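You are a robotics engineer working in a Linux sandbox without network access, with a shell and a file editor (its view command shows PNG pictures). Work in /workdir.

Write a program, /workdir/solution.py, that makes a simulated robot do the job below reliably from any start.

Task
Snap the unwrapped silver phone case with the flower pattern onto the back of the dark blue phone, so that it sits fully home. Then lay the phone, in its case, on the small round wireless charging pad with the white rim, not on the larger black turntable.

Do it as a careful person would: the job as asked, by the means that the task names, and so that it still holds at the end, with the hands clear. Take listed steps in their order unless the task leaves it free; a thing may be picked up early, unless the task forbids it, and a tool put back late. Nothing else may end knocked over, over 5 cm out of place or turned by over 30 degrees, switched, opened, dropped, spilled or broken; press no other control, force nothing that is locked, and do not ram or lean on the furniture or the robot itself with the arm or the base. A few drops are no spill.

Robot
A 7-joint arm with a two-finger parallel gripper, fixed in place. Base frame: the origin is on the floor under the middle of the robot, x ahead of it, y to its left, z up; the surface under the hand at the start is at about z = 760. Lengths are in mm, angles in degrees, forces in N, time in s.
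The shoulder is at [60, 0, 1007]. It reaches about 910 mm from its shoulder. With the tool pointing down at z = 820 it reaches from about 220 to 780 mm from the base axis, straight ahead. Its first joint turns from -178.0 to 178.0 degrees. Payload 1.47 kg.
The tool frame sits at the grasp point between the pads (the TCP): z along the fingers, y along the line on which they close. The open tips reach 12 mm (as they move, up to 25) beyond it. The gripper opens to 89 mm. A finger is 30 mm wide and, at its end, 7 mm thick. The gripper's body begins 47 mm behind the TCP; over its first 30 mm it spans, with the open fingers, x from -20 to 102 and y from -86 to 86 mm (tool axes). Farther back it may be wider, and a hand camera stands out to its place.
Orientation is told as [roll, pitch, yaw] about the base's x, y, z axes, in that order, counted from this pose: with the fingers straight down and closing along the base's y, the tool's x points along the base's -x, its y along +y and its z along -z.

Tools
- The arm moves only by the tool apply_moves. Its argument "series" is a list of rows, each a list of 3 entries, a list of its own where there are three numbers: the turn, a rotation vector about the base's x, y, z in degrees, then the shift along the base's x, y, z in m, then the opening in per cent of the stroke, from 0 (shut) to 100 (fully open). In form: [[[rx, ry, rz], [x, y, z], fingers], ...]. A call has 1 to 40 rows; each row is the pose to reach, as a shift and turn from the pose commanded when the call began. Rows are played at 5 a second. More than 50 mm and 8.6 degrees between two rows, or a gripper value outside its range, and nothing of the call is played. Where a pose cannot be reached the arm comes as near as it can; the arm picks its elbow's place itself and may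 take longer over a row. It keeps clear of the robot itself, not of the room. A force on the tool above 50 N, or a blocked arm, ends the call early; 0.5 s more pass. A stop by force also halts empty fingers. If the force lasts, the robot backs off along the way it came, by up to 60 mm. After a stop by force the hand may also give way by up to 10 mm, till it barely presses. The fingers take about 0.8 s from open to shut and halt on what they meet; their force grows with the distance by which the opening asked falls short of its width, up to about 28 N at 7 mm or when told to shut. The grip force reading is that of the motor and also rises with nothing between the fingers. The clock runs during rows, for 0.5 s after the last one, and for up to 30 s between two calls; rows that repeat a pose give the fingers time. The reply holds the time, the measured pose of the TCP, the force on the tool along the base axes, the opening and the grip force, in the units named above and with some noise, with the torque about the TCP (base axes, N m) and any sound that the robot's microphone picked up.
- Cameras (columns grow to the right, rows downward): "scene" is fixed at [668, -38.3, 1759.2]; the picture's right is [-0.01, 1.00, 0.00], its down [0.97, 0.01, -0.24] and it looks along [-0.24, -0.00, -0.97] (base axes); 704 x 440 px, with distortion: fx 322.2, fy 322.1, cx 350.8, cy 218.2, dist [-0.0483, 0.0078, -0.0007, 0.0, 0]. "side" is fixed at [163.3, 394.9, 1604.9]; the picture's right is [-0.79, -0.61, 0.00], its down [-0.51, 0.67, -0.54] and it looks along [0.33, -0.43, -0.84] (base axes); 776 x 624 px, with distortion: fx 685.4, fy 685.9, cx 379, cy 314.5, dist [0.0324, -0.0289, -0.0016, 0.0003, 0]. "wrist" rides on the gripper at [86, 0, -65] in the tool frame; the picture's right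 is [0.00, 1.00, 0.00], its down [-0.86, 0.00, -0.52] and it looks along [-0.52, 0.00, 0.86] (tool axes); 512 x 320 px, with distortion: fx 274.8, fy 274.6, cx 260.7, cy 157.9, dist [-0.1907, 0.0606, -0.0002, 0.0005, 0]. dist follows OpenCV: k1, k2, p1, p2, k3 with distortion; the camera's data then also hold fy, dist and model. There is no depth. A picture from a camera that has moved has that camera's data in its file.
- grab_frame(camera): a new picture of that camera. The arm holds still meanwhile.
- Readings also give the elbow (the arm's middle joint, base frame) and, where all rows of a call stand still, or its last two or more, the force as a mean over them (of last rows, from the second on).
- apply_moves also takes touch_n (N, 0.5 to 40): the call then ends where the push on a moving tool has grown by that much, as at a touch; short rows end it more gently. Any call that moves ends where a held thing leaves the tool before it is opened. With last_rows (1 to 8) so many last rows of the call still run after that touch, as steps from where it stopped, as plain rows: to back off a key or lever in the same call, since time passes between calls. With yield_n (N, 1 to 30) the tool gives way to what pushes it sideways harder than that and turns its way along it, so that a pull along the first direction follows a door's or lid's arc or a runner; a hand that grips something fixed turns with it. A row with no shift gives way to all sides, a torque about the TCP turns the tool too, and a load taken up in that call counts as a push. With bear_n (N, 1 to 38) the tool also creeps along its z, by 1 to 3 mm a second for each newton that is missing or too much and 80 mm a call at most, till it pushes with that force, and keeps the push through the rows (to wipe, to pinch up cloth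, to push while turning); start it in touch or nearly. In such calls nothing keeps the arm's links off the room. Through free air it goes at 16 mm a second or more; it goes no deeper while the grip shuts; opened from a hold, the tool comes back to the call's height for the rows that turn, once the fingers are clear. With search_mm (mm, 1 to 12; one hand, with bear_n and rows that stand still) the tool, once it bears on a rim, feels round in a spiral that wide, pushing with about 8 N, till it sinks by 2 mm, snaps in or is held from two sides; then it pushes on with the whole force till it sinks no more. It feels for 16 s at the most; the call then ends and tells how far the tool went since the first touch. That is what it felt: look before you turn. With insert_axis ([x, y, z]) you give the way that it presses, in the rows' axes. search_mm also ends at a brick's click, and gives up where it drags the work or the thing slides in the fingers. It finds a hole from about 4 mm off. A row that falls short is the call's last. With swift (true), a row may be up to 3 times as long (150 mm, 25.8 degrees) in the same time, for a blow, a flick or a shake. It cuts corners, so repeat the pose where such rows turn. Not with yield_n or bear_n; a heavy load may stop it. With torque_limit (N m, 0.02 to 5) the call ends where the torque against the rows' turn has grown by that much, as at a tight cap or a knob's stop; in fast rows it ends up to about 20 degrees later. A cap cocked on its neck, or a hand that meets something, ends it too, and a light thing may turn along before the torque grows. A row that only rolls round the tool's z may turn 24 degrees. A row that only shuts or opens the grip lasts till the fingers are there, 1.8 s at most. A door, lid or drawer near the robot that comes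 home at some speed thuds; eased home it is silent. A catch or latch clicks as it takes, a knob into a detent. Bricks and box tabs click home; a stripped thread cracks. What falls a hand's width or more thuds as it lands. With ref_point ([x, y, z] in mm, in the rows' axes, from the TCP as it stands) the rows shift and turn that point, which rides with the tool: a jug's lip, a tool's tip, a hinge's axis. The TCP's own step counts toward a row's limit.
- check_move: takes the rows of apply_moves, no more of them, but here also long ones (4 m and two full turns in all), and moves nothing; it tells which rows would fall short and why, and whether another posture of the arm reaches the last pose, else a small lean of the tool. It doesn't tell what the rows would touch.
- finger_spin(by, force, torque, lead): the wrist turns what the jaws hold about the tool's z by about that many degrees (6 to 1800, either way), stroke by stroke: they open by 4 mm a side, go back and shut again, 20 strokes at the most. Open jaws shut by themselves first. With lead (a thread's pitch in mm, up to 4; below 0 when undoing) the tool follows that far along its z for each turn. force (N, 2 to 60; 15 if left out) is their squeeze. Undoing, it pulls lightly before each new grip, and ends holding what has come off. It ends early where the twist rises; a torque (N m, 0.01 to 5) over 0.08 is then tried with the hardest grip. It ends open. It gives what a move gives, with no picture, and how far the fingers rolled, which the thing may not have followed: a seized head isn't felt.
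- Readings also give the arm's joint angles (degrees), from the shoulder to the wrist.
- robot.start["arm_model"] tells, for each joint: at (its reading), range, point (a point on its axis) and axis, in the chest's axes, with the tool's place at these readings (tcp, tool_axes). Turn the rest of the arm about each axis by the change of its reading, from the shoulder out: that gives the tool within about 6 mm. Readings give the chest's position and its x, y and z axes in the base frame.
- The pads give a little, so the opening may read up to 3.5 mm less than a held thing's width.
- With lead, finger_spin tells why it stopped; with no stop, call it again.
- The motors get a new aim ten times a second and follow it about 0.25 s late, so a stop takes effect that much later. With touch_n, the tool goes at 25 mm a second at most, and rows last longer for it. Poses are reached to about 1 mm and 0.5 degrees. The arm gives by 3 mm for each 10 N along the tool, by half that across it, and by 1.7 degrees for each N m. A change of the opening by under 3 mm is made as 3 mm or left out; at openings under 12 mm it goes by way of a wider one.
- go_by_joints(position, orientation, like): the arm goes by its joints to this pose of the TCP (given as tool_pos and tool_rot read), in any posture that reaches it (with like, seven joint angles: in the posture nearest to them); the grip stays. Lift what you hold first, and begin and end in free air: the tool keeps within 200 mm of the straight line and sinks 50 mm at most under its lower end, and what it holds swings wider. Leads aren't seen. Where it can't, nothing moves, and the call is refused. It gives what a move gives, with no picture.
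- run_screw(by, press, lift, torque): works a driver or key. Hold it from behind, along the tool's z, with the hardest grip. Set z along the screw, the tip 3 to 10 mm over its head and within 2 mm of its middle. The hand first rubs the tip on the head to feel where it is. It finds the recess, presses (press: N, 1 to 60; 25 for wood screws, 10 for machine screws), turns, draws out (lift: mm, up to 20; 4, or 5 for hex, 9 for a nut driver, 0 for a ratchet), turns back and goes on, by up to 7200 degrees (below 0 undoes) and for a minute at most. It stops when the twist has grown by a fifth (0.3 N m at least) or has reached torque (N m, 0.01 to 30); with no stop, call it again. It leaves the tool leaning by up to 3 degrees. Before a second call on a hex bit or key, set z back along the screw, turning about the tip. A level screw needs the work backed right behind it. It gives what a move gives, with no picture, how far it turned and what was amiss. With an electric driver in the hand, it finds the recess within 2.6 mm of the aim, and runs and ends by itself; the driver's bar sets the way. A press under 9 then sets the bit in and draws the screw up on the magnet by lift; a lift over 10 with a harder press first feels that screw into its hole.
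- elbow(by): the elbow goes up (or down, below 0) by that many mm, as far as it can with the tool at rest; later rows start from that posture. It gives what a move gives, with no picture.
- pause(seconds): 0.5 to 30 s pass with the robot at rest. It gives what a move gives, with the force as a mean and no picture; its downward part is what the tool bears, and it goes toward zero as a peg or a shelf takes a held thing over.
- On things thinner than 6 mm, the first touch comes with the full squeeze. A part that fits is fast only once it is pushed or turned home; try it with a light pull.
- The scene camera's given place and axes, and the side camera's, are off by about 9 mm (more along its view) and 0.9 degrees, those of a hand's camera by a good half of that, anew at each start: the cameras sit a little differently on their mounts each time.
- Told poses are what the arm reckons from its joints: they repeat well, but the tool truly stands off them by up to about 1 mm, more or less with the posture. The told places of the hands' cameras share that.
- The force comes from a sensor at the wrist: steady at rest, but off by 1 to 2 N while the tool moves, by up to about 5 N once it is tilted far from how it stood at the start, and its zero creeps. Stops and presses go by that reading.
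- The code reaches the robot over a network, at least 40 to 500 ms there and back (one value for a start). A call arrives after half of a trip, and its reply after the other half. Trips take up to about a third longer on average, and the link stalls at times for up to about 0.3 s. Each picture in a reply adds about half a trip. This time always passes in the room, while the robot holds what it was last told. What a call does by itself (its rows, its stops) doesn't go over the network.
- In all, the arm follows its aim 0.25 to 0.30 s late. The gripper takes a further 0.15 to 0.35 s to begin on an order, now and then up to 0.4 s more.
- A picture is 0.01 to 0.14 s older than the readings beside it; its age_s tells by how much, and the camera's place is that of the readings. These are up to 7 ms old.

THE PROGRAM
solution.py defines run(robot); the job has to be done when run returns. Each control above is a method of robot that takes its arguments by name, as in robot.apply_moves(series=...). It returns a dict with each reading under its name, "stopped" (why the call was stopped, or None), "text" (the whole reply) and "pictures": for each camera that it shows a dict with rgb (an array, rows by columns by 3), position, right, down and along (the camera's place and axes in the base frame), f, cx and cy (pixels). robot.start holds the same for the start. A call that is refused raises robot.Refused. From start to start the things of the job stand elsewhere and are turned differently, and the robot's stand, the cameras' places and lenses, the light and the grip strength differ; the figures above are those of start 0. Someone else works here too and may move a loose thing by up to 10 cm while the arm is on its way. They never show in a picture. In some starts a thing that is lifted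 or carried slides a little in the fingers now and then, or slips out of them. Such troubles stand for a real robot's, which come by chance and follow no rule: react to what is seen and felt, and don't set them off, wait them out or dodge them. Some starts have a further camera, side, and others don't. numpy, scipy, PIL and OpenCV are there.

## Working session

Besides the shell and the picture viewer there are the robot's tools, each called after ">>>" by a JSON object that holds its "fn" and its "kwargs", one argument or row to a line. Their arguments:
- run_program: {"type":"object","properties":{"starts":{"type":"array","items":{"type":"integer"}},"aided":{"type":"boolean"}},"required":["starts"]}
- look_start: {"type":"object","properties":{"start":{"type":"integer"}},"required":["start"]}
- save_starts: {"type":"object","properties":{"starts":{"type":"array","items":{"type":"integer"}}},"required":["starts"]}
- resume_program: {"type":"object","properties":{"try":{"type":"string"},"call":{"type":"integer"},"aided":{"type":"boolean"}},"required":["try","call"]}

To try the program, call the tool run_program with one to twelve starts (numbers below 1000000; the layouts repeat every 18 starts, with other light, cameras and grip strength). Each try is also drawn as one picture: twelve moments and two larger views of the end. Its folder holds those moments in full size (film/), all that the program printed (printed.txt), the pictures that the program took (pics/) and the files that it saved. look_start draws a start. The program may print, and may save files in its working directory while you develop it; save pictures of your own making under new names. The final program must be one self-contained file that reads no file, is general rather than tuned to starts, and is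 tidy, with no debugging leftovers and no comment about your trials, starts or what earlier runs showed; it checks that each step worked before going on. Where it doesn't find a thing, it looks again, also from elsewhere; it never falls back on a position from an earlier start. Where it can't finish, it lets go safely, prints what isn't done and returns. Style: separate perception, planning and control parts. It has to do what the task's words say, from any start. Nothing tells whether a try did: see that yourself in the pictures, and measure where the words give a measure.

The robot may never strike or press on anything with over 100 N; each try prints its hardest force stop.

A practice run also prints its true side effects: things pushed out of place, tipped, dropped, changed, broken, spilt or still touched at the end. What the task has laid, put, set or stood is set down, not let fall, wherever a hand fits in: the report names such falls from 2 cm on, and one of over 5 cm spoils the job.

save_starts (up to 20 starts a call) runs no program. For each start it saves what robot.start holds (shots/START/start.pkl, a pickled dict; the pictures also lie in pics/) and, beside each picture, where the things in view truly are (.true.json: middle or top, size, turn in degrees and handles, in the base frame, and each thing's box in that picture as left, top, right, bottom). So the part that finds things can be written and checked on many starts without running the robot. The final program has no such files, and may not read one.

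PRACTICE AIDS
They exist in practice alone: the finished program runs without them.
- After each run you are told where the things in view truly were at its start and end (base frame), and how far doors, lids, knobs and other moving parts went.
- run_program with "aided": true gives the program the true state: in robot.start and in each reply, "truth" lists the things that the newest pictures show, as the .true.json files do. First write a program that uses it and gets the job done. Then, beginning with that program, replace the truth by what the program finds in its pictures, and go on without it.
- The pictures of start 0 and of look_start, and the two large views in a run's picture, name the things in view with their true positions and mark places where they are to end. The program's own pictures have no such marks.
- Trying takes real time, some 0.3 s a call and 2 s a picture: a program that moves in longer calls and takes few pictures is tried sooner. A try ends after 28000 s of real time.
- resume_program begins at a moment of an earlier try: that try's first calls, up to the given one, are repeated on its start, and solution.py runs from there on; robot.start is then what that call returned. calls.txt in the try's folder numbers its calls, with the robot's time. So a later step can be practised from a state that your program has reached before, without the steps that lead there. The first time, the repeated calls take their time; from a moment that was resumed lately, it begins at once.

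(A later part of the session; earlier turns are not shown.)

```bash
cd /workdir && sed -n 330,740p solution.py
```

```text
    matches = [match for dz in (0, 8, -8, 16) for match in
               match_print(view, guess @ pose((0, 0, dz)), (130, 130), range(0, 360, 4))]
    for score, case in sorted(matches, key=lambda match: -match[0])[:2]:
        found = fit_print(view, case) if score > 0.3 else None
        if found:
            return found
    return None


def fit_mount(sightings, case):
    """The hand camera's mount error from sightings (view, pixels, seen) of the lying case.

    Each view may stand a little off its told pose. Gives the correction, the pose of the case
    and the largest such offset that the views need in order to agree.
    """
    def misfit(x):
        mount, points = pose(x[:3], x[3:6]), transform(flat_pose(*x[6:10]), PETAL_POINTS)
        terms = [x[:3] / MOUNT_SPREAD[0], x[3:6] / MOUNT_SPREAD[1]]
        for (view, pixels, seen), (shift, turn) in zip(sightings, x[10:].reshape(-1, 2, 3)):
            shown = view.project(points[seen], view.told @ mount @ pose(shift, turn))
            terms += [(shown - pixels[seen]).ravel() / PIXEL_SPREAD,
                      shift / ARM_SPREAD[0], turn / ARM_SPREAD[1]]
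        return np.concatenate(terms)

    start = np.r_[np.zeros(6), case[:3, 3], heading_of(case), np.zeros(6 * len(sightings))]
    x = least_squares(misfit, start).x
    offsets = np.linalg.norm(x[10:].reshape(-1, 2, 3)[:, 0], axis=1)
    return pose(x[:3], x[3:6]), flat_pose(*x[6:10]), offsets.max()


# ---- the bare phone, known by its colour, outline and camera window --------------------

def match_phone(view, frame, half, count=1, step=2):
    """The best matches (score, pose) of a phone-sized, steel blue patch; head or tail is open."""
    local = grid(*half, step)
    points = transform(frame, local)
    visible = view.shows(points)
    colour = np.log(blur(view.sample(points), 0.7) + 8)
    colour -= np.median(np.log(view.rgb[::4, ::4].reshape(-1, 3) + 8), axis=0)
    blue, green = colour[..., 2] - colour[..., 0], colour[..., 1] - colour[..., 0]
    contrast = np.clip(blue - 0.5 * colour[..., 0], -0.5, 1.2) * visible

    def score_at(heading):
        near = transform(flat_pose(0, 0, 0, -heading), grid(96, 96, step))
        distance = box_distance(near, PHONE_HALF, PHONE_CORNER)
        body = (distance < -3) / (distance < -3).sum()
        sides = []
        for axis, sign in ((0, 1), (0, -1), (1, 1), (1, -1)):
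            side = (sign * near[..., axis] > PHONE_HALF[axis] - 12) \
                & (np.abs(near[..., 1 - axis]) < PHONE_HALF[1 - axis] - 12)
            inside, outside = side & (distance < 0), side & (distance > 0) & (distance < 10)
            sides.append(correlate(contrast, inside / inside.sum() - outside / outside.sum()))
        blueness = correlate(blue, body)
        hue = correlate(green, body) / np.maximum(blueness, 0.05)
        return ((np.min(sides, axis=0) + np.mean(sides, axis=0)) / 2 * visible
                * np.clip(blueness / 0.35, 0, 1) * np.exp(-((hue - 0.48) / 0.3) ** 2))

    peaks = best_matches(score_at, range(0, 180, 4), local, count)
    return [(score, frame @ at) for score, at in peaks]


def outline_shift(view, points, normals):
    """How far out the rounded edge appears in the plane of the back, and how surely it does."""
    rays = points - view.eye
    slope = (rays * normals).sum(axis=-1) / -rays[:, 2]
    return -0.5 - slope * np.where(slope > 0, 2.5, 6.0), 1 / (1 + 2 * slope ** 2)


def fit_phone(view, phone):
    """Refine a near pose of the lying phone on its outline: (pose, share that agrees)."""
    points, normals = box_outline(PHONE_HALF, PHONE_CORNER, 1.0)
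    z, x = phone[2, 3], np.r_[phone[:2, 3], heading_of(phone)]
    for reach in (7.0, 3.0, 2.5):
        frame = flat_pose(*x[:2], z, x[2])
        at, out = transform(frame, points), normals @ frame[:3, :3].T
        shift, weight = outline_shift(view, at, out)
        edges, found = edges_along(view, at + shift[:, None] * out, out, reach, log_red)
        if found.sum() < 150:
            return phone, 0.0

        def misfit(v):
            local = transform(inverse(flat_pose(*v[:2], z, v[2])), edges[found])
            return (box_distance(local, PHONE_HALF, PHONE_CORNER) - shift[found]) * weight[found]

        x = least_squares(misfit, x, loss="cauchy", f_scale=reach / 6).x
    return flat_pose(*x[:2], z, x[2]), (np.abs(misfit(x)) < 0.8).sum() / view.shows(at).sum()


def window_contrast(view, phone):
    """How much the place of the camera window differs in colour from the blue round it."""
    local = grid(10, 15, 0.5)
    points = transform(phone @ pose((*WINDOW, 0)), local)
    if not view.shows(points).all():
        return 0.0
    colour = np.log(view.sample(points) + 8)
    distance = box_distance(local, (4.8, 10.3), 4.8)
    change = np.linalg.norm(colour - np.median(colour[distance > 2], axis=0), axis=-1)
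    return np.mean(change[distance < -0.5]) - np.mean(change[distance > 2])


def orient_phone(view, phone):
    """The pose with x towards the camera window, or None if neither end shows one."""
    ends = [phone, phone @ pose(turn=(0, 0, 180))]
    contrast = [window_contrast(view, end) for end in ends]
    head = int(np.argmax(contrast))
    return ends[head] if contrast[head] > max(contrast[1 - head], 0) + 0.15 else None


def align_on_flash(view, phone):
    """The phone's pose, shifted to where its flash shows, or None if it shows nowhere near."""
    local = grid(9, 9, 0.2)
    red = log_red(view.sample(transform(phone @ pose((*FLASH, 0)), local)))
    near = grid(4.4, 4.4, 0.2)
    radius, bearing = np.hypot(near[..., 0], near[..., 1]), np.arctan2(near[..., 1], near[..., 0])
    spot, contrasts = radius < 2.1, []
    for quarter in range(4):
        ring = (radius > 2.6) & (radius < 4.2) & ((bearing + np.pi) // (np.pi / 2) % 4 == quarter)
        contrasts.append(correlate(red, spot / spot.sum() - ring / ring.sum()))
    within = np.linalg.norm(local, axis=-1) < 3.5
    best = np.unravel_index((np.mean(contrasts, axis=0) * within).argmax(), red.shape)
    return phone @ pose(local[best]) if np.min(contrasts, axis=0)[best] > 0.15 else None


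def phone_in_case(view, case):
    """Whether the phone's flash shows at its place in the case's cut-out."""
    expected = case @ pose((0, 0, -CASE_BACK))
    phone = align_on_flash(view, expected)
    return phone is not None and difference(phone, expected)[0] < 2


# ---- the charging pad, known by its size, grey face and white rim ----------------------

def match_pad(view, frame, half, count=1, step=2):
    """The best matches (score, pose) of the pad in the plane of a frame."""
    local = grid(*half, step)
    points = transform(frame, local)
    red = blur(log_red(view.sample(points)), 0.5)
    near = grid(60, 60, step)
    radius, bearing = np.hypot(near[..., 0], near[..., 1]), np.arctan2(near[..., 1], near[..., 0])
    sectors = []
    for sector in range(8):
        part = ((bearing + np.pi) // (np.pi / 4)) % 8 == sector
        rim = part & (radius > PAD_FACE_RADIUS) & (radius < PAD_RADIUS)
        face = part & (radius > 26) & (radius < PAD_FACE_RADIUS - 2)
        around = part & (radius > PAD_RADIUS + 1) & (radius < PAD_RADIUS + 7)
        over_face = correlate(red, rim / rim.sum() - face / face.sum())
        over_table = correlate(red, rim / rim.sum() - around / around.sum())
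        sectors.append(np.minimum(over_face, 0.3) + np.clip(over_table, -1, 0.1))
    score = np.sort(sectors, axis=0)[:4].mean(axis=0) * view.shows(points)
    return [(value, frame @ at) for value, at in best_matches(lambda _: score, [0], local, count)]


def fit_pad(view, pad):
    """Refine a near pose of the pad on the inner edge of its rim, or None."""
    angles = np.radians(np.arange(0, 360, 4))
    normals = np.c_[np.cos(angles), np.sin(angles), np.zeros(len(angles))]
    x = np.r_[pad[:2, 3], PAD_FACE_RADIUS]
    for reach in (6.0, 3.0):
        points = np.r_[x[:2], pad[2, 3]] + x[2] * normals
        edges, found = edges_along(view, points, normals, reach, log_red)
        if found.sum() < 45:
            return None
        fit = least_squares(lambda v: np.linalg.norm(edges[found, :2] - v[:2], axis=1) - v[2],
                            x, loss="cauchy", f_scale=0.5)
        x = fit.x
    round_enough = (np.abs(fit.fun) < 1).sum() >= 45 and abs(x[2] - PAD_FACE_RADIUS) < 3
    return flat_pose(*x[:2], pad[2, 3], 0) if round_enough else None


# ======================================================================================
# Planning
# ======================================================================================

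SHOULDER = np.array([60.0, 0.0, 1007.0])
WRIST_REACH = 632.0              # shoulder to wrist, with the elbow still a little bent
TOOL_TO_WRIST = (-76.0, 0.0, -247.0)
OPEN_TIPS, SHUT_TIPS = 12.5, 25.0    # how far the fingertips reach beyond the TCP
FINGER_HALF_WIDTH = 15.0
TIP_CLEARANCE = 2.4              # fingertips over the table in a grip
CARRY_HEIGHT = 17.0              # underside of a carried thing over the table
TRAVEL_HEIGHT = 65.0             # TCP of the empty hand over the table
NEAR_EDGE_X = 360.0              # a case nearer than this is close to the table's edge
HALF_TURN = pose(turn=(0, 0, 180))
WORK_AREA = ((520.0, 150.0), (440, 560))     # middle and half size of where things are sought


def bearing_of(frame):
    """Direction from the shoulder to a pose."""
    return np.degrees(np.arctan2(frame[1, 3] - SHOULDER[1], frame[0, 3] - SHOULDER[0]))


def twist_of(frame):
    """Heading of a pose, counted from straight away from the shoulder."""
    return wrap(heading_of(frame) - bearing_of(frame))


def facing_out(frame, twist=0.0):
    """A level pose at the same place that heads away from the shoulder."""
    return flat_pose(*frame[:3, 3], bearing_of(frame) + twist)


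def outer_end(frame):
    """The pose or its half turn, whichever heads more away from the shoulder."""
    return frame if abs(twist_of(frame)) <= 90 else frame @ HALF_TURN


def tool_over(frame, height, lean=0.0, ahead=0.0):
    """The tool pointing down on a frame, its camera on the +x side, the fingers leaning to +x."""
    return frame @ pose((ahead, 0, height), (0, -lean, 0)) @ pose(turn=(180, 0, 0))


def grip_pose(frame, lean=0.0):
    """The tool with its open fingers down along the sides of the case, about its middle."""
    sin, cos = np.sin(np.radians(lean)), np.cos(np.radians(lean))
    lowest = OPEN_TIPS * cos + FINGER_HALF_WIDTH * sin
    return tool_over(frame, lowest + TIP_CLEARANCE - CASE_HEIGHT, lean, ahead=lean / 5)


def calibration_poses(case):
    """Views of the case that differ in distance, heading and lean, as the mount fit needs."""
    return [tool_over(facing_out(case, twist), height, lean, ahead)
            for twist, height, lean, ahead in ((0, 120, 0, 20), (-80, 70, 0, 0), (-60, 60, 30, -10),
                                               (0, 55, 0, 0), (60, 60, 30, -10), (80, 70, 0, 0))]


def survey_poses():
    """Poses from which the hand camera looks straight down on the parts of the work area."""
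    return [tool_over(flat_pose(*SHOULDER[:2], TABLE_Z, bearing), 260, 30, distance)
            for bearing, distance in ((-20, 420), (25, 420), (60, 450), (30, 660), (-5, 660))]


def peeking_place(phone, eye_in_case):
    """Where to hold the case so that the camera sees the phone's flash through the cut-out."""
    height = CASE_HEIGHT + CARRY_HEIGHT - PHONE_HEIGHT
    ray = eye_in_case - (*FLASH, 0)
    return phone @ pose(ray * height / ray[2])


def viewing_pose(case):
    """The tool pose for a close look at the lying case."""
    lean = lean_to_reach(case)
    end = case if abs(twist_of(case)) < 120 and not lean else outer_end(case)
    return tool_over(end, 60, lean, ahead=-lean)


def place_before(pad):
    """A place on the free strip of table between the robot and the pad, in line with both."""
    return pad @ pose((-230, 0, 0))


def lean_to_reach(case):
    """The least outward lean of the tool with which it reaches the case at this place."""
    for lean in range(0, 40, 2):
        wrist = transform(grip_pose(facing_out(case), lean), TOOL_TO_WRIST)
        if np.linalg.norm(wrist - SHOULDER) < WRIST_REACH:
            return lean
    return 40


def spots_near(place):
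    """A place on the table, and others about it in case it is taken."""
    return [pose(shift) @ place for shift in ((0, 0, 0), (0, 110, 0), (120, 0, 0), (120, 110, 0))]


def way_out(case, side):
    """The way to slide a case that is hemmed in on one side, but not out to the table's edge."""
    along, across = outer_end(levelled(case))[:3, 0], levelled(case)[:3, 1]
    return next(way for way in (-side * across, along, -along)
                if way[0] > -0.3 or case[0, 3] > NEAR_EDGE_X)


def path_rows(start, goal, wrist_angle, step):
    """Turns and shifts from start to goal, going round the way that the wrist joint allows."""
    swing = wrap(heading_of(goal) - heading_of(start))
    if abs(swing) > 20:
        twist = wrap(twist_of(start) + wrist_angle) - wrist_angle
        swing = twist_of(goal) - twist + wrap(bearing_of(goal) - bearing_of(start))
    rest = turn_of(pose(turn=(0, 0, -swing)) @ goal @ inverse(start))
    shift = goal[:3, 3] - start[:3, 3]
    count = int(np.ceil(max(1, np.linalg.norm(shift) / step,
                            (abs(swing) + np.linalg.norm(rest)) / 8)))
    return [(turn_of(pose(turn=(0, 0, swing * part)) @ pose(turn=rest * part)), shift * part)
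            for part in np.arange(1, count + 1) / count]


# ======================================================================================
# Control
# ======================================================================================

OPEN, SHUT = 100.0, 0.0
CLAMPED = 85.0                   # full force on the case, but little way left if it slips out
TOOL_AT_ZERO = np.diag([-1.0, 1.0, -1.0])
MOST_ROWS = 30
MOST_STEPS = 30


class Setback(Exception):
    """A step did not work out. The job goes on from a fresh look."""


class Blocked(Setback):
    """A finger has come down on something at the case's +y or -y side."""

    def __init__(self, side):
        super().__init__("the fingers do not get down beside the case")
        self.side = side


class Arm:
    """Moves the tool to poses and keeps the newest readings."""

    def __init__(self, robot):
        self.robot = robot
        self.reading = robot.start
        self.fingers = OPEN
        self.sound = None            # the last "snap" or "pop" that was heard

    @property
    def tool(self):
        turn = Rotation.from_euler("xyz", self.reading["tool_rot"], degrees=True)
        result = pose(self.reading["tool_pos"])
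        result[:3, :3] = turn.as_matrix() @ TOOL_AT_ZERO
        return result

    @property
    def grips(self):
        """Whether the clamping fingers are held apart by something as wide as the case."""
        return (self.fingers == CLAMPED and self.reading["grip_width"] > 80
                and "left the tool" not in (self.reading["stopped"] or ""))

    def _series(self, rows):
        return [[turn.tolist(), (shift / 1000).tolist(), self.fingers] for turn, shift in rows]

    def _rows_to(self, goal, step):
        return path_rows(self.tool, goal, self.reading["joint angles"][6], step)

    def listen(self, reply):
        """Note the sounds that a reply tells of, and hand the reply on."""
        for line in reply["text"].splitlines():
            if line.startswith("heard"):
                self.sound = [self.sound, *re.findall("snap|pop", line)][-1]
        return reply

    def _play(self, rows, **options):
        self.reading = self.listen(self.robot.apply_moves(series=self._series(rows), **options))
        return self.reading["stopped"]

    def stay(self, seconds, **options):
        return self._play([(np.zeros(3), np.zeros(3))] * round(5 * seconds), **options)

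    def load(self):
        """The weight that the tool bears, but for the zero of the sensor."""
        self.reading = self.listen(self.robot.pause(seconds=0.6))
        return -self.reading["ft_force"][2]

    def reaches(self, goal):
        verdict = self.robot.check_move(series=self._series(self._rows_to(goal, 45)[-40:]))
        return "fall short" not in verdict["text"]

    def go(self, goal, step=40, **options):
        """Move as near to the goal as the arm gets."""
        for _ in range(4):
            rows = self._rows_to(goal, step)
            stopped = self._play(rows[:MOST_ROWS], **options)
            if stopped and "short" not in stopped:
                raise Setback(stopped)
            if len(rows) <= MOST_ROWS:
                return

    def settle(self, goal, step=40):
        """Move to a pose that has to be met closely."""
        self.go(goal, step)
        for _ in range(3):
            miss = (goal[:3, 3] - self.tool[:3, 3]) * (1, 1, 0.3)
            if np.linalg.norm(miss) < 0.5 and difference(goal, self.tool)[1] < 0.35:
                return
            self.go(pose(0.75 * miss) @ self.tool
                    @ pose(turn=0.75 * turn_of(inverse(self.tool) @ goal)))
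        distance, angle = difference(goal, self.tool)
        if distance > 3 or angle > 2:
            raise Setback("the arm cannot reach the pose")

    def feel(self, goal, force, step=3):
        """Move slowly until the tool meets something. Tells whether it did."""
        return bool(self._play(self._rows_to(goal, step)[:40], touch_n=force))

    def wiggle(self, angle, force):
        """Twist to and fro about the upright while bearing down."""
        turns = angle * np.sin(np.linspace(0, 4 * np.pi, 21))
        self._play([(np.array([0, 0, turn]), np.zeros(3)) for turn in turns], bear_n=force)

    def rise_to(self, z, step=15):
        if self.tool[2, 3] < z - 2:
            self.go(raised(self.tool, z - self.tool[2, 3]), step)

    def set_fingers(self, fingers):
        if fingers != self.fingers:
            self.fingers = fingers
            self.stay(1.2 if self.reading["grip_width"] < 80 else 0.6)

    def unfold_to(self, goal):
        """Go to a pose by the joints, ending with the elbow up and the wrist in mid range."""
        self.rise_to(TABLE_Z + 250, step=40)
        turn = Rotation.from_matrix(goal[:3, :3] @ TOOL_AT_ZERO).as_euler("xyz", degrees=True)
        try:
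            self.reading = self.robot.go_by_joints(
                position=goal[:3, 3].tolist(), orientation=turn.tolist(),
                like=[float(bearing_of(goal)), -15, 0, 130, 0, 65, 0])
        except self.robot.Refused:
            self.go(goal)
```

```bash
cd /workdir && sed -n 740,1143p solution.py
```

```text
class Eyes:
    """Takes pictures, and moves the arm to where it sees the things well."""

    def __init__(self, robot, arm):
        self.robot, self.arm = robot, arm
        self.fixed = [name for name in ("scene", "side") if name in robot.start["pictures"]]
        self.mount = None
        self.table = TABLE_Z
        self.pad_sighting = []

    def view(self, camera="wrist"):
        picture = self.arm.listen(self.robot.grab_frame(camera=camera))["pictures"][camera]
        return View(picture, self.mount if camera == "wrist" else None)

    def spot(self, thing, view):
        """Rough poses of a thing in one picture, the likeliest first."""
        middle, half = WORK_AREA
        plane = pose((*middle, self.table + 10))
        if thing == "case":
            matches, least = match_print(view, plane, half, range(0, 360, 6), 2), 0.52
        elif thing == "phone":
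            matches, least = match_phone(view, plane, half, 2), 0.3
        else:
            matches, least = match_pad(view, plane, half, 2), 0.28
        return [frame for score, frame in matches if score > least]

    def search(self, thing, last=None):
        """Rough poses of a thing: where it last was, then what each camera shows from each side."""
        if last is not None:
            yield last
        for camera in self.fixed:
            yield from self.spot(thing, self.view(camera))
        for tool in survey_poses():
            self.travel(tool)
            for camera in self.fixed + ["wrist"]:
                yield from self.spot(thing, self.view(camera))
        raise Setback(f"the {thing} is not to be seen")

    def travel(self, tool):
        """Take the empty, open hand to a pose, clear of the things on the table."""
        self.arm.rise_to(self.table + TRAVEL_HEIGHT)
        self.arm.set_fingers(OPEN)
        self.arm.go(tool)

    def calibrate(self):
        """Find the hand camera's mount error from several views of the case. Gives the case."""
        for rough in self.search("case"):
            self.arm.unfold_to(tool_over(facing_out(rough), 240))
            found = track_case(self.view(), rough)
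            if found:
                break
        case, sightings = levelled(found[0]), []
        for tool in calibration_poses(levelled(case, TABLE_Z + CASE_HEIGHT)):
            self.arm.go(tool)
            view = self.view()
            found = track_case(view, case)
            if not found:
                raise Setback("lost sight of the case while calibrating the hand camera")
            sightings.append((view, *found[1:]))
        mount, case, offset = fit_mount(sightings, case)
        if offset > 2 or abs(case[2, 3] - CASE_HEIGHT - TABLE_Z) > 10:
            raise Setback("the views of the case disagree")
        self.mount, self.table = mount, case[2, 3] - CASE_HEIGHT
        return case

    def find_case(self, last):
        """The case's pose from close by, and whether the phone shows in it."""
        for case in self.search("case", last):
            for _ in range(3):
                self.travel(viewing_pose(levelled(case)))
                view = self.view()
                found = track_case(view, case)
                if not found:
                    break
                moved, case = difference(found[0], case), found[0]
                if moved[0] < 15 and moved[1] < 15:
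                    return case, phone_in_case(view, case)

    def find_phone(self, last):
        """The bare phone's pose from close by."""
        for phone in self.search("phone", last):
            phone = levelled(phone, self.table + PHONE_HEIGHT)
            for twist in (0, 50, -50):
                self.travel(tool_over(outer_end(phone @ pose(turn=(0, 0, twist))), 95))
                view = self.view()
                score, phone = match_phone(view, phone, (150, 150))[0]
                if score < 0.15:
                    break
                phone, agreement = fit_phone(view, phone)
                oriented = orient_phone(view, phone)
                if agreement > 0.75 and oriented is not None:
                    return oriented

    def find_pad(self, last):
        """The pose of the pad's top from close by."""
        for pad in self.search("pad", last):
            pad = levelled(pad, self.table + PAD_HEIGHT)
            self.travel(tool_over(facing_out(pad), 130, 28, -70))
            view = self.view()
            score, pad = match_pad(view, pad, (150, 150))[0]
            pad = fit_pad(view, pad) if score > 0.25 else None
            if pad is not None:
                return facing_out(pad)

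    def note_pad(self):
        """Note where the scene camera shows the pad."""
        self.pad_sighting = self.spot("pad", self.view("scene"))[:1]

    def pad_has_moved(self):
        """Whether the scene camera shows the pad elsewhere than where it was last noted."""
        before = self.pad_sighting
        self.note_pad()
        return (len(before) != len(self.pad_sighting)
                or any(difference(*pair)[0] > 6 for pair in zip(before, self.pad_sighting)))


class Hand:
    """Grips, carries, lays down and presses the case, with or without the phone in it."""

    def __init__(self, arm, eyes):
        self.arm, self.eyes = arm, eyes
        self.held = None             # pose of the held case in the tool frame
        self.end = np.eye(4)         # a half turn if the camera is at the tail of the held case
        self.empty_load = 0.0

    @property
    def case(self):
        return self.arm.tool @ self.held

    @property
    def front(self):
        """The held case's pose with x towards the hand camera. Goals are given for this pose."""
        return self.case @ self.end

    def tool_for(self, goal):
        return goal @ inverse(self.held @ self.end)

    def over_table(self, place, height=0.0):
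        return levelled(place, self.eyes.table + CASE_HEIGHT + height)

    def pick(self, case, lean, reverse):
        """Grip the case by its long sides. With `reverse`, the camera is at its tail."""
        self.end = HALF_TURN if reverse else np.eye(4)
        self.eyes.travel(raised(grip_pose(case @ self.end, lean), 55))
        for _ in range(4):
            self.arm.settle(pose(case[:3, 2] * 20) @ grip_pose(case @ self.end, lean), step=20)
            self.empty_load = self.arm.load()
            found = track_case(self.eyes.view(), case)
            if not found or difference(found[0], case)[0] > 25:
                raise Setback("the case is no longer under the hand")
            seen = found[0] if tilt_of(found[0]) > 2 else levelled(found[0])
            (shift, turn), case = difference(seen, case), seen
            if shift < 0.7 and turn < 1:
                break
        grip = grip_pose(case @ self.end, lean)
        self.arm.feel(grip, 5)
        if difference(self.arm.tool, grip)[0] > 3:
            self.arm.stay(0.8, bear_n=6)
            raise Blocked(np.sign(np.dot(self.arm.reading["ft_torque"], case[:3, 0])))
        self.held = inverse(self.arm.tool) @ case
        self.arm.set_fingers(CLAMPED)

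    def check_hold(self):
        """Check the grip's width, and see how the case sits in it now. Gives the picture."""
        if not self.arm.grips:
            raise Setback("the case is not in the fingers")
        view = self.eyes.view()
        found = track_case(view, self.case)
        if found:
            shift, turn = difference(found[0], self.case)
            if shift > 12 or turn > 15:
                raise Setback("the case has slid in the fingers")
            self.held = inverse(self.arm.tool) @ found[0]
        return view

    def holds_phone(self):
        """Whether the lifted case is as heavy as it is with the phone in it."""
        return self.arm.load() - self.empty_load > 1.0

    def lift(self):
        """Raise the held case to the height at which it is carried. Gives a picture of it."""
        rise = self.over_table(self.case, CARRY_HEIGHT)[2, 3] - self.case[2, 3]
        self.arm.go(raised(self.arm.tool, max(rise, 5)), step=8)
        return self.check_hold()

    def carry(self, place):
        """Take the held case low over the table to above a place. Gives a picture of it."""
        self.arm.go(self.tool_for(self.over_table(place, CARRY_HEIGHT)), step=15)
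        return self.check_hold()

    def lower(self, goal, force=4):
        """Lower the held case until it rests. Tells whether it came down as far as the goal."""
        self.arm.feel(self.tool_for(raised(goal, -4)), force)
        return self.case[2, 3] - goal[2, 3] < 2.5

    def shed_phone(self):
        """Work a phone that is jammed askew loose from the held case, on the table."""
        for force in (10, 13, 16, 16):
            if not self.holds_phone():
                return
            self.carry(self.front)
            self.lower(self.over_table(self.front))
            self.arm.wiggle(6, force)
            self.lift()

    def release(self):
        """Open and draw the fingers up. Gives where the case was left."""
        case, self.held = self.case, None
        self.arm.set_fingers(OPEN)
        self.arm.go(raised(self.arm.tool, 20), step=7)
        return case

    def put_down(self, place):
        """Lay the held case at a place, or near it if something is in the way there."""
        for spot in spots_near(outer_end(place)):
            self.carry(spot)
            if self.lower(self.over_table(spot)):
                return self.release()
            self.lift()
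        raise Setback("there is no free place for the case")

    def touch(self, case, ahead=0.0):
        """Set the shut fingertips on the case's back."""
        spot = facing_out(case @ pose((ahead, 0, 0)))
        above = tool_over(spot, SHUT_TIPS + 14, lean_to_reach(spot))
        self.arm.go(above)
        self.arm.set_fingers(SHUT)
        if not self.arm.feel(raised(above, -20), 3):
            raise Setback("the case is not under the fingertips")

    def press(self, case, ahead, forces):
        """Push on the case's back, harder step by step until it snaps. Tells whether it did."""
        self.arm.sound = None
        self.touch(case, ahead)
        for force in forces:
            stopped = self.arm.stay(1.4, bear_n=force, insert_axis=[0, 0, -1])
            if stopped or self.arm.sound == "snap":
                break
        self.arm.go(raised(self.arm.tool, 25), step=4)
        return self.arm.sound == "snap"

    def slide(self, case, shift):
        """Drag the lying case over the table with the fingertips."""
        self.touch(case)
        self.arm.go(pose(shift) @ self.arm.tool, step=3, bear_n=5)
        self.arm.go(raised(self.arm.tool, 20), step=5)


class Job:
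    """Looks at the case, does the step that is due, and so on until nothing is left."""

    def __init__(self, robot):
        self.arm = Arm(robot)
        self.eyes = Eyes(robot, self.arm)
        self.hand = Hand(self.arm, self.eyes)
        self.case = self.phone = self.pad = None     # where each was last seen or left
        self.free_place = None                       # where the case has lain on the bare table
        self.pressed = False                         # the case is pressed on
        self.laid = False                            # the last step set it down on the pad

    def step(self):
        """Do the next step. Tells whether the job is done."""
        if self.eyes.mount is None:
            self.case = self.free_place = self.eyes.calibrate()
        self.case, phone_inside = self.eyes.find_case(self.case)
        height = self.case[2, 3] - CASE_HEIGHT - self.eyes.table
        level = tilt_of(self.case) < 2
        from_pad = np.inf if self.pad is None else distance_between(self.case, self.pad)
        self.pressed &= phone_inside and self.arm.sound != "pop"
        if self.laid and self.pressed and level and from_pad < 8 and abs(height - PAD_HEIGHT) < 3:
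            return True
        self.laid = False
        if from_pad < 140 and phone_inside and not self.pressed:
            self.press_home()
        elif from_pad < 140:
            self.move_case(place_before(self.pad))
        elif not level or height > 4.5:
            self.move_case(self.free_place, bare=not phone_inside)
        elif self.pressed:
            self.lay_on_pad()
        elif phone_inside:
            self.press_home()
        else:
            self.put_case_on_phone()
        return False

    def take_case(self, lean=0.0, reverse=False):
        """Grip and lift the case. Where a finger has no room, slide the case away from there."""
        try:
            self.hand.pick(self.case, lean, reverse)
        except Blocked as block:
            case, _ = self.eyes.find_case(self.case)
            if difference(case, self.case)[0] < 3:
                self.hand.slide(case, 30 * way_out(case, block.side))
            raise
        view = self.hand.lift()
        if self.pressed and not self.hand.holds_phone():
            self.pressed = False
            raise Setback("the phone does not come up with the case")
        return view

    def move_case(self, place, bare=False):
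        """Take the case from where it lies badly to a free place; if `bare`, without the phone."""
        self.take_case(lean_to_reach(self.case), reverse=abs(twist_of(self.case)) > 90)
        if bare:
            self.hand.shed_phone()
        self.case = self.hand.put_down(place)

    def put_case_on_phone(self):
        """Lower the case over the phone's back, head to head, and leave it resting there."""
        hand, last_seen = self.hand, self.phone
        try:
            self.phone = self.eyes.find_phone(self.phone)
        except Setback:
            self.move_case(spots_near(self.case)[1])         # the case may be what hides it
            raise
        seen_twice = last_seen is not None and difference(last_seen, self.phone)[0] < 2
        view = self.take_case()
        self.free_place = hand.case
        for _ in range(3):
            view = hand.carry(peeking_place(self.phone, transform(inverse(hand.case), view.eye)))
            phone = align_on_flash(view, self.phone)
            if phone is None and not seen_twice:
                break
            seat = raised(self.phone if phone is None else phone, CASE_BACK + SNAP_TRAVEL)
            self.arm.settle(hand.tool_for(raised(seat, 12)), step=15)
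            if hand.lower(seat, force=6):
                self.case = hand.release()
                return
            view = hand.lift()
        self.case = hand.put_down(self.free_place)
        raise Setback("the case does not meet the phone where it was")

    def press_home(self):
        """Press the middle; if no snap is heard, press harder, and near both ends as well.

        A leaning tool would shove the phone along, so it presses only once.
        """
        if not self.hand.press(self.case, 0, (12, 22, 30)) and not lean_to_reach(self.case):
            for ahead in (0, -32, 32):
                self.hand.press(self.case, ahead, (12, 22, 30, 37))
        self.pressed = True

    def lay_on_pad(self):
        """Carry the phone in its case to the pad, leaning the tool as far as the reach needs."""
        hand, eyes = self.hand, self.eyes
        eyes.note_pad()
        self.pad = eyes.find_pad(self.pad)
        goal, before = raised(self.pad, CASE_HEIGHT), place_before(self.pad)
        eyes.travel(tool_over(before, 90))
        lean = lean_to_reach(goal)
        can_lean = self.arm.reaches(grip_pose(outer_end(self.case), lean))
        self.take_case(lean if can_lean else 0, reverse=abs(twist_of(self.case)) > 90)
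        hand.carry(flat_pose(*before[:3, 3], heading_of(hand.front)))
        hand.carry(before)
        if not can_lean or eyes.pad_has_moved():
            self.case = hand.put_down(before)
            return
        hand.carry(goal)
        self.arm.settle(hand.tool_for(raised(goal, 7)))
        hand.lower(goal)
        self.case, self.laid = hand.release(), True

    def let_go(self):
        """Set down whatever is held, and take the open hand up."""
        hand = self.hand
        if hand.held is not None:
            if self.arm.grips:
                hand.lower(hand.over_table(hand.front))
            self.case = hand.release()
        self.arm.rise_to(self.eyes.table + TRAVEL_HEIGHT)
        self.arm.set_fingers(OPEN)

    def withdraw(self):
        self.let_go()
        self.arm.go(pose((-40, 0, 70)) @ self.arm.tool)


def attempt(robot, action):
    """Gives what the action gives, or None after a setback."""
    try:
        return action()
    except (Setback, robot.Refused) as trouble:
        print(f"Setback: {trouble}.")
        return None


def run(robot):
    job = Job(robot)
    done = False
    for _ in range(MOST_STEPS):
        done = attempt(robot, job.step)
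        if done:
            break
        attempt(robot, job.let_go)
    attempt(robot, job.withdraw)
    if done:
        print("Done: the case is snapped on and the phone lies on the charging pad.")
    elif job.pressed:
        print("Not done: the case is pressed on, but the phone is not on the charging pad.")
    else:
        print("Not done: the case is not snapped on, and the phone is not on the charging pad.")
```

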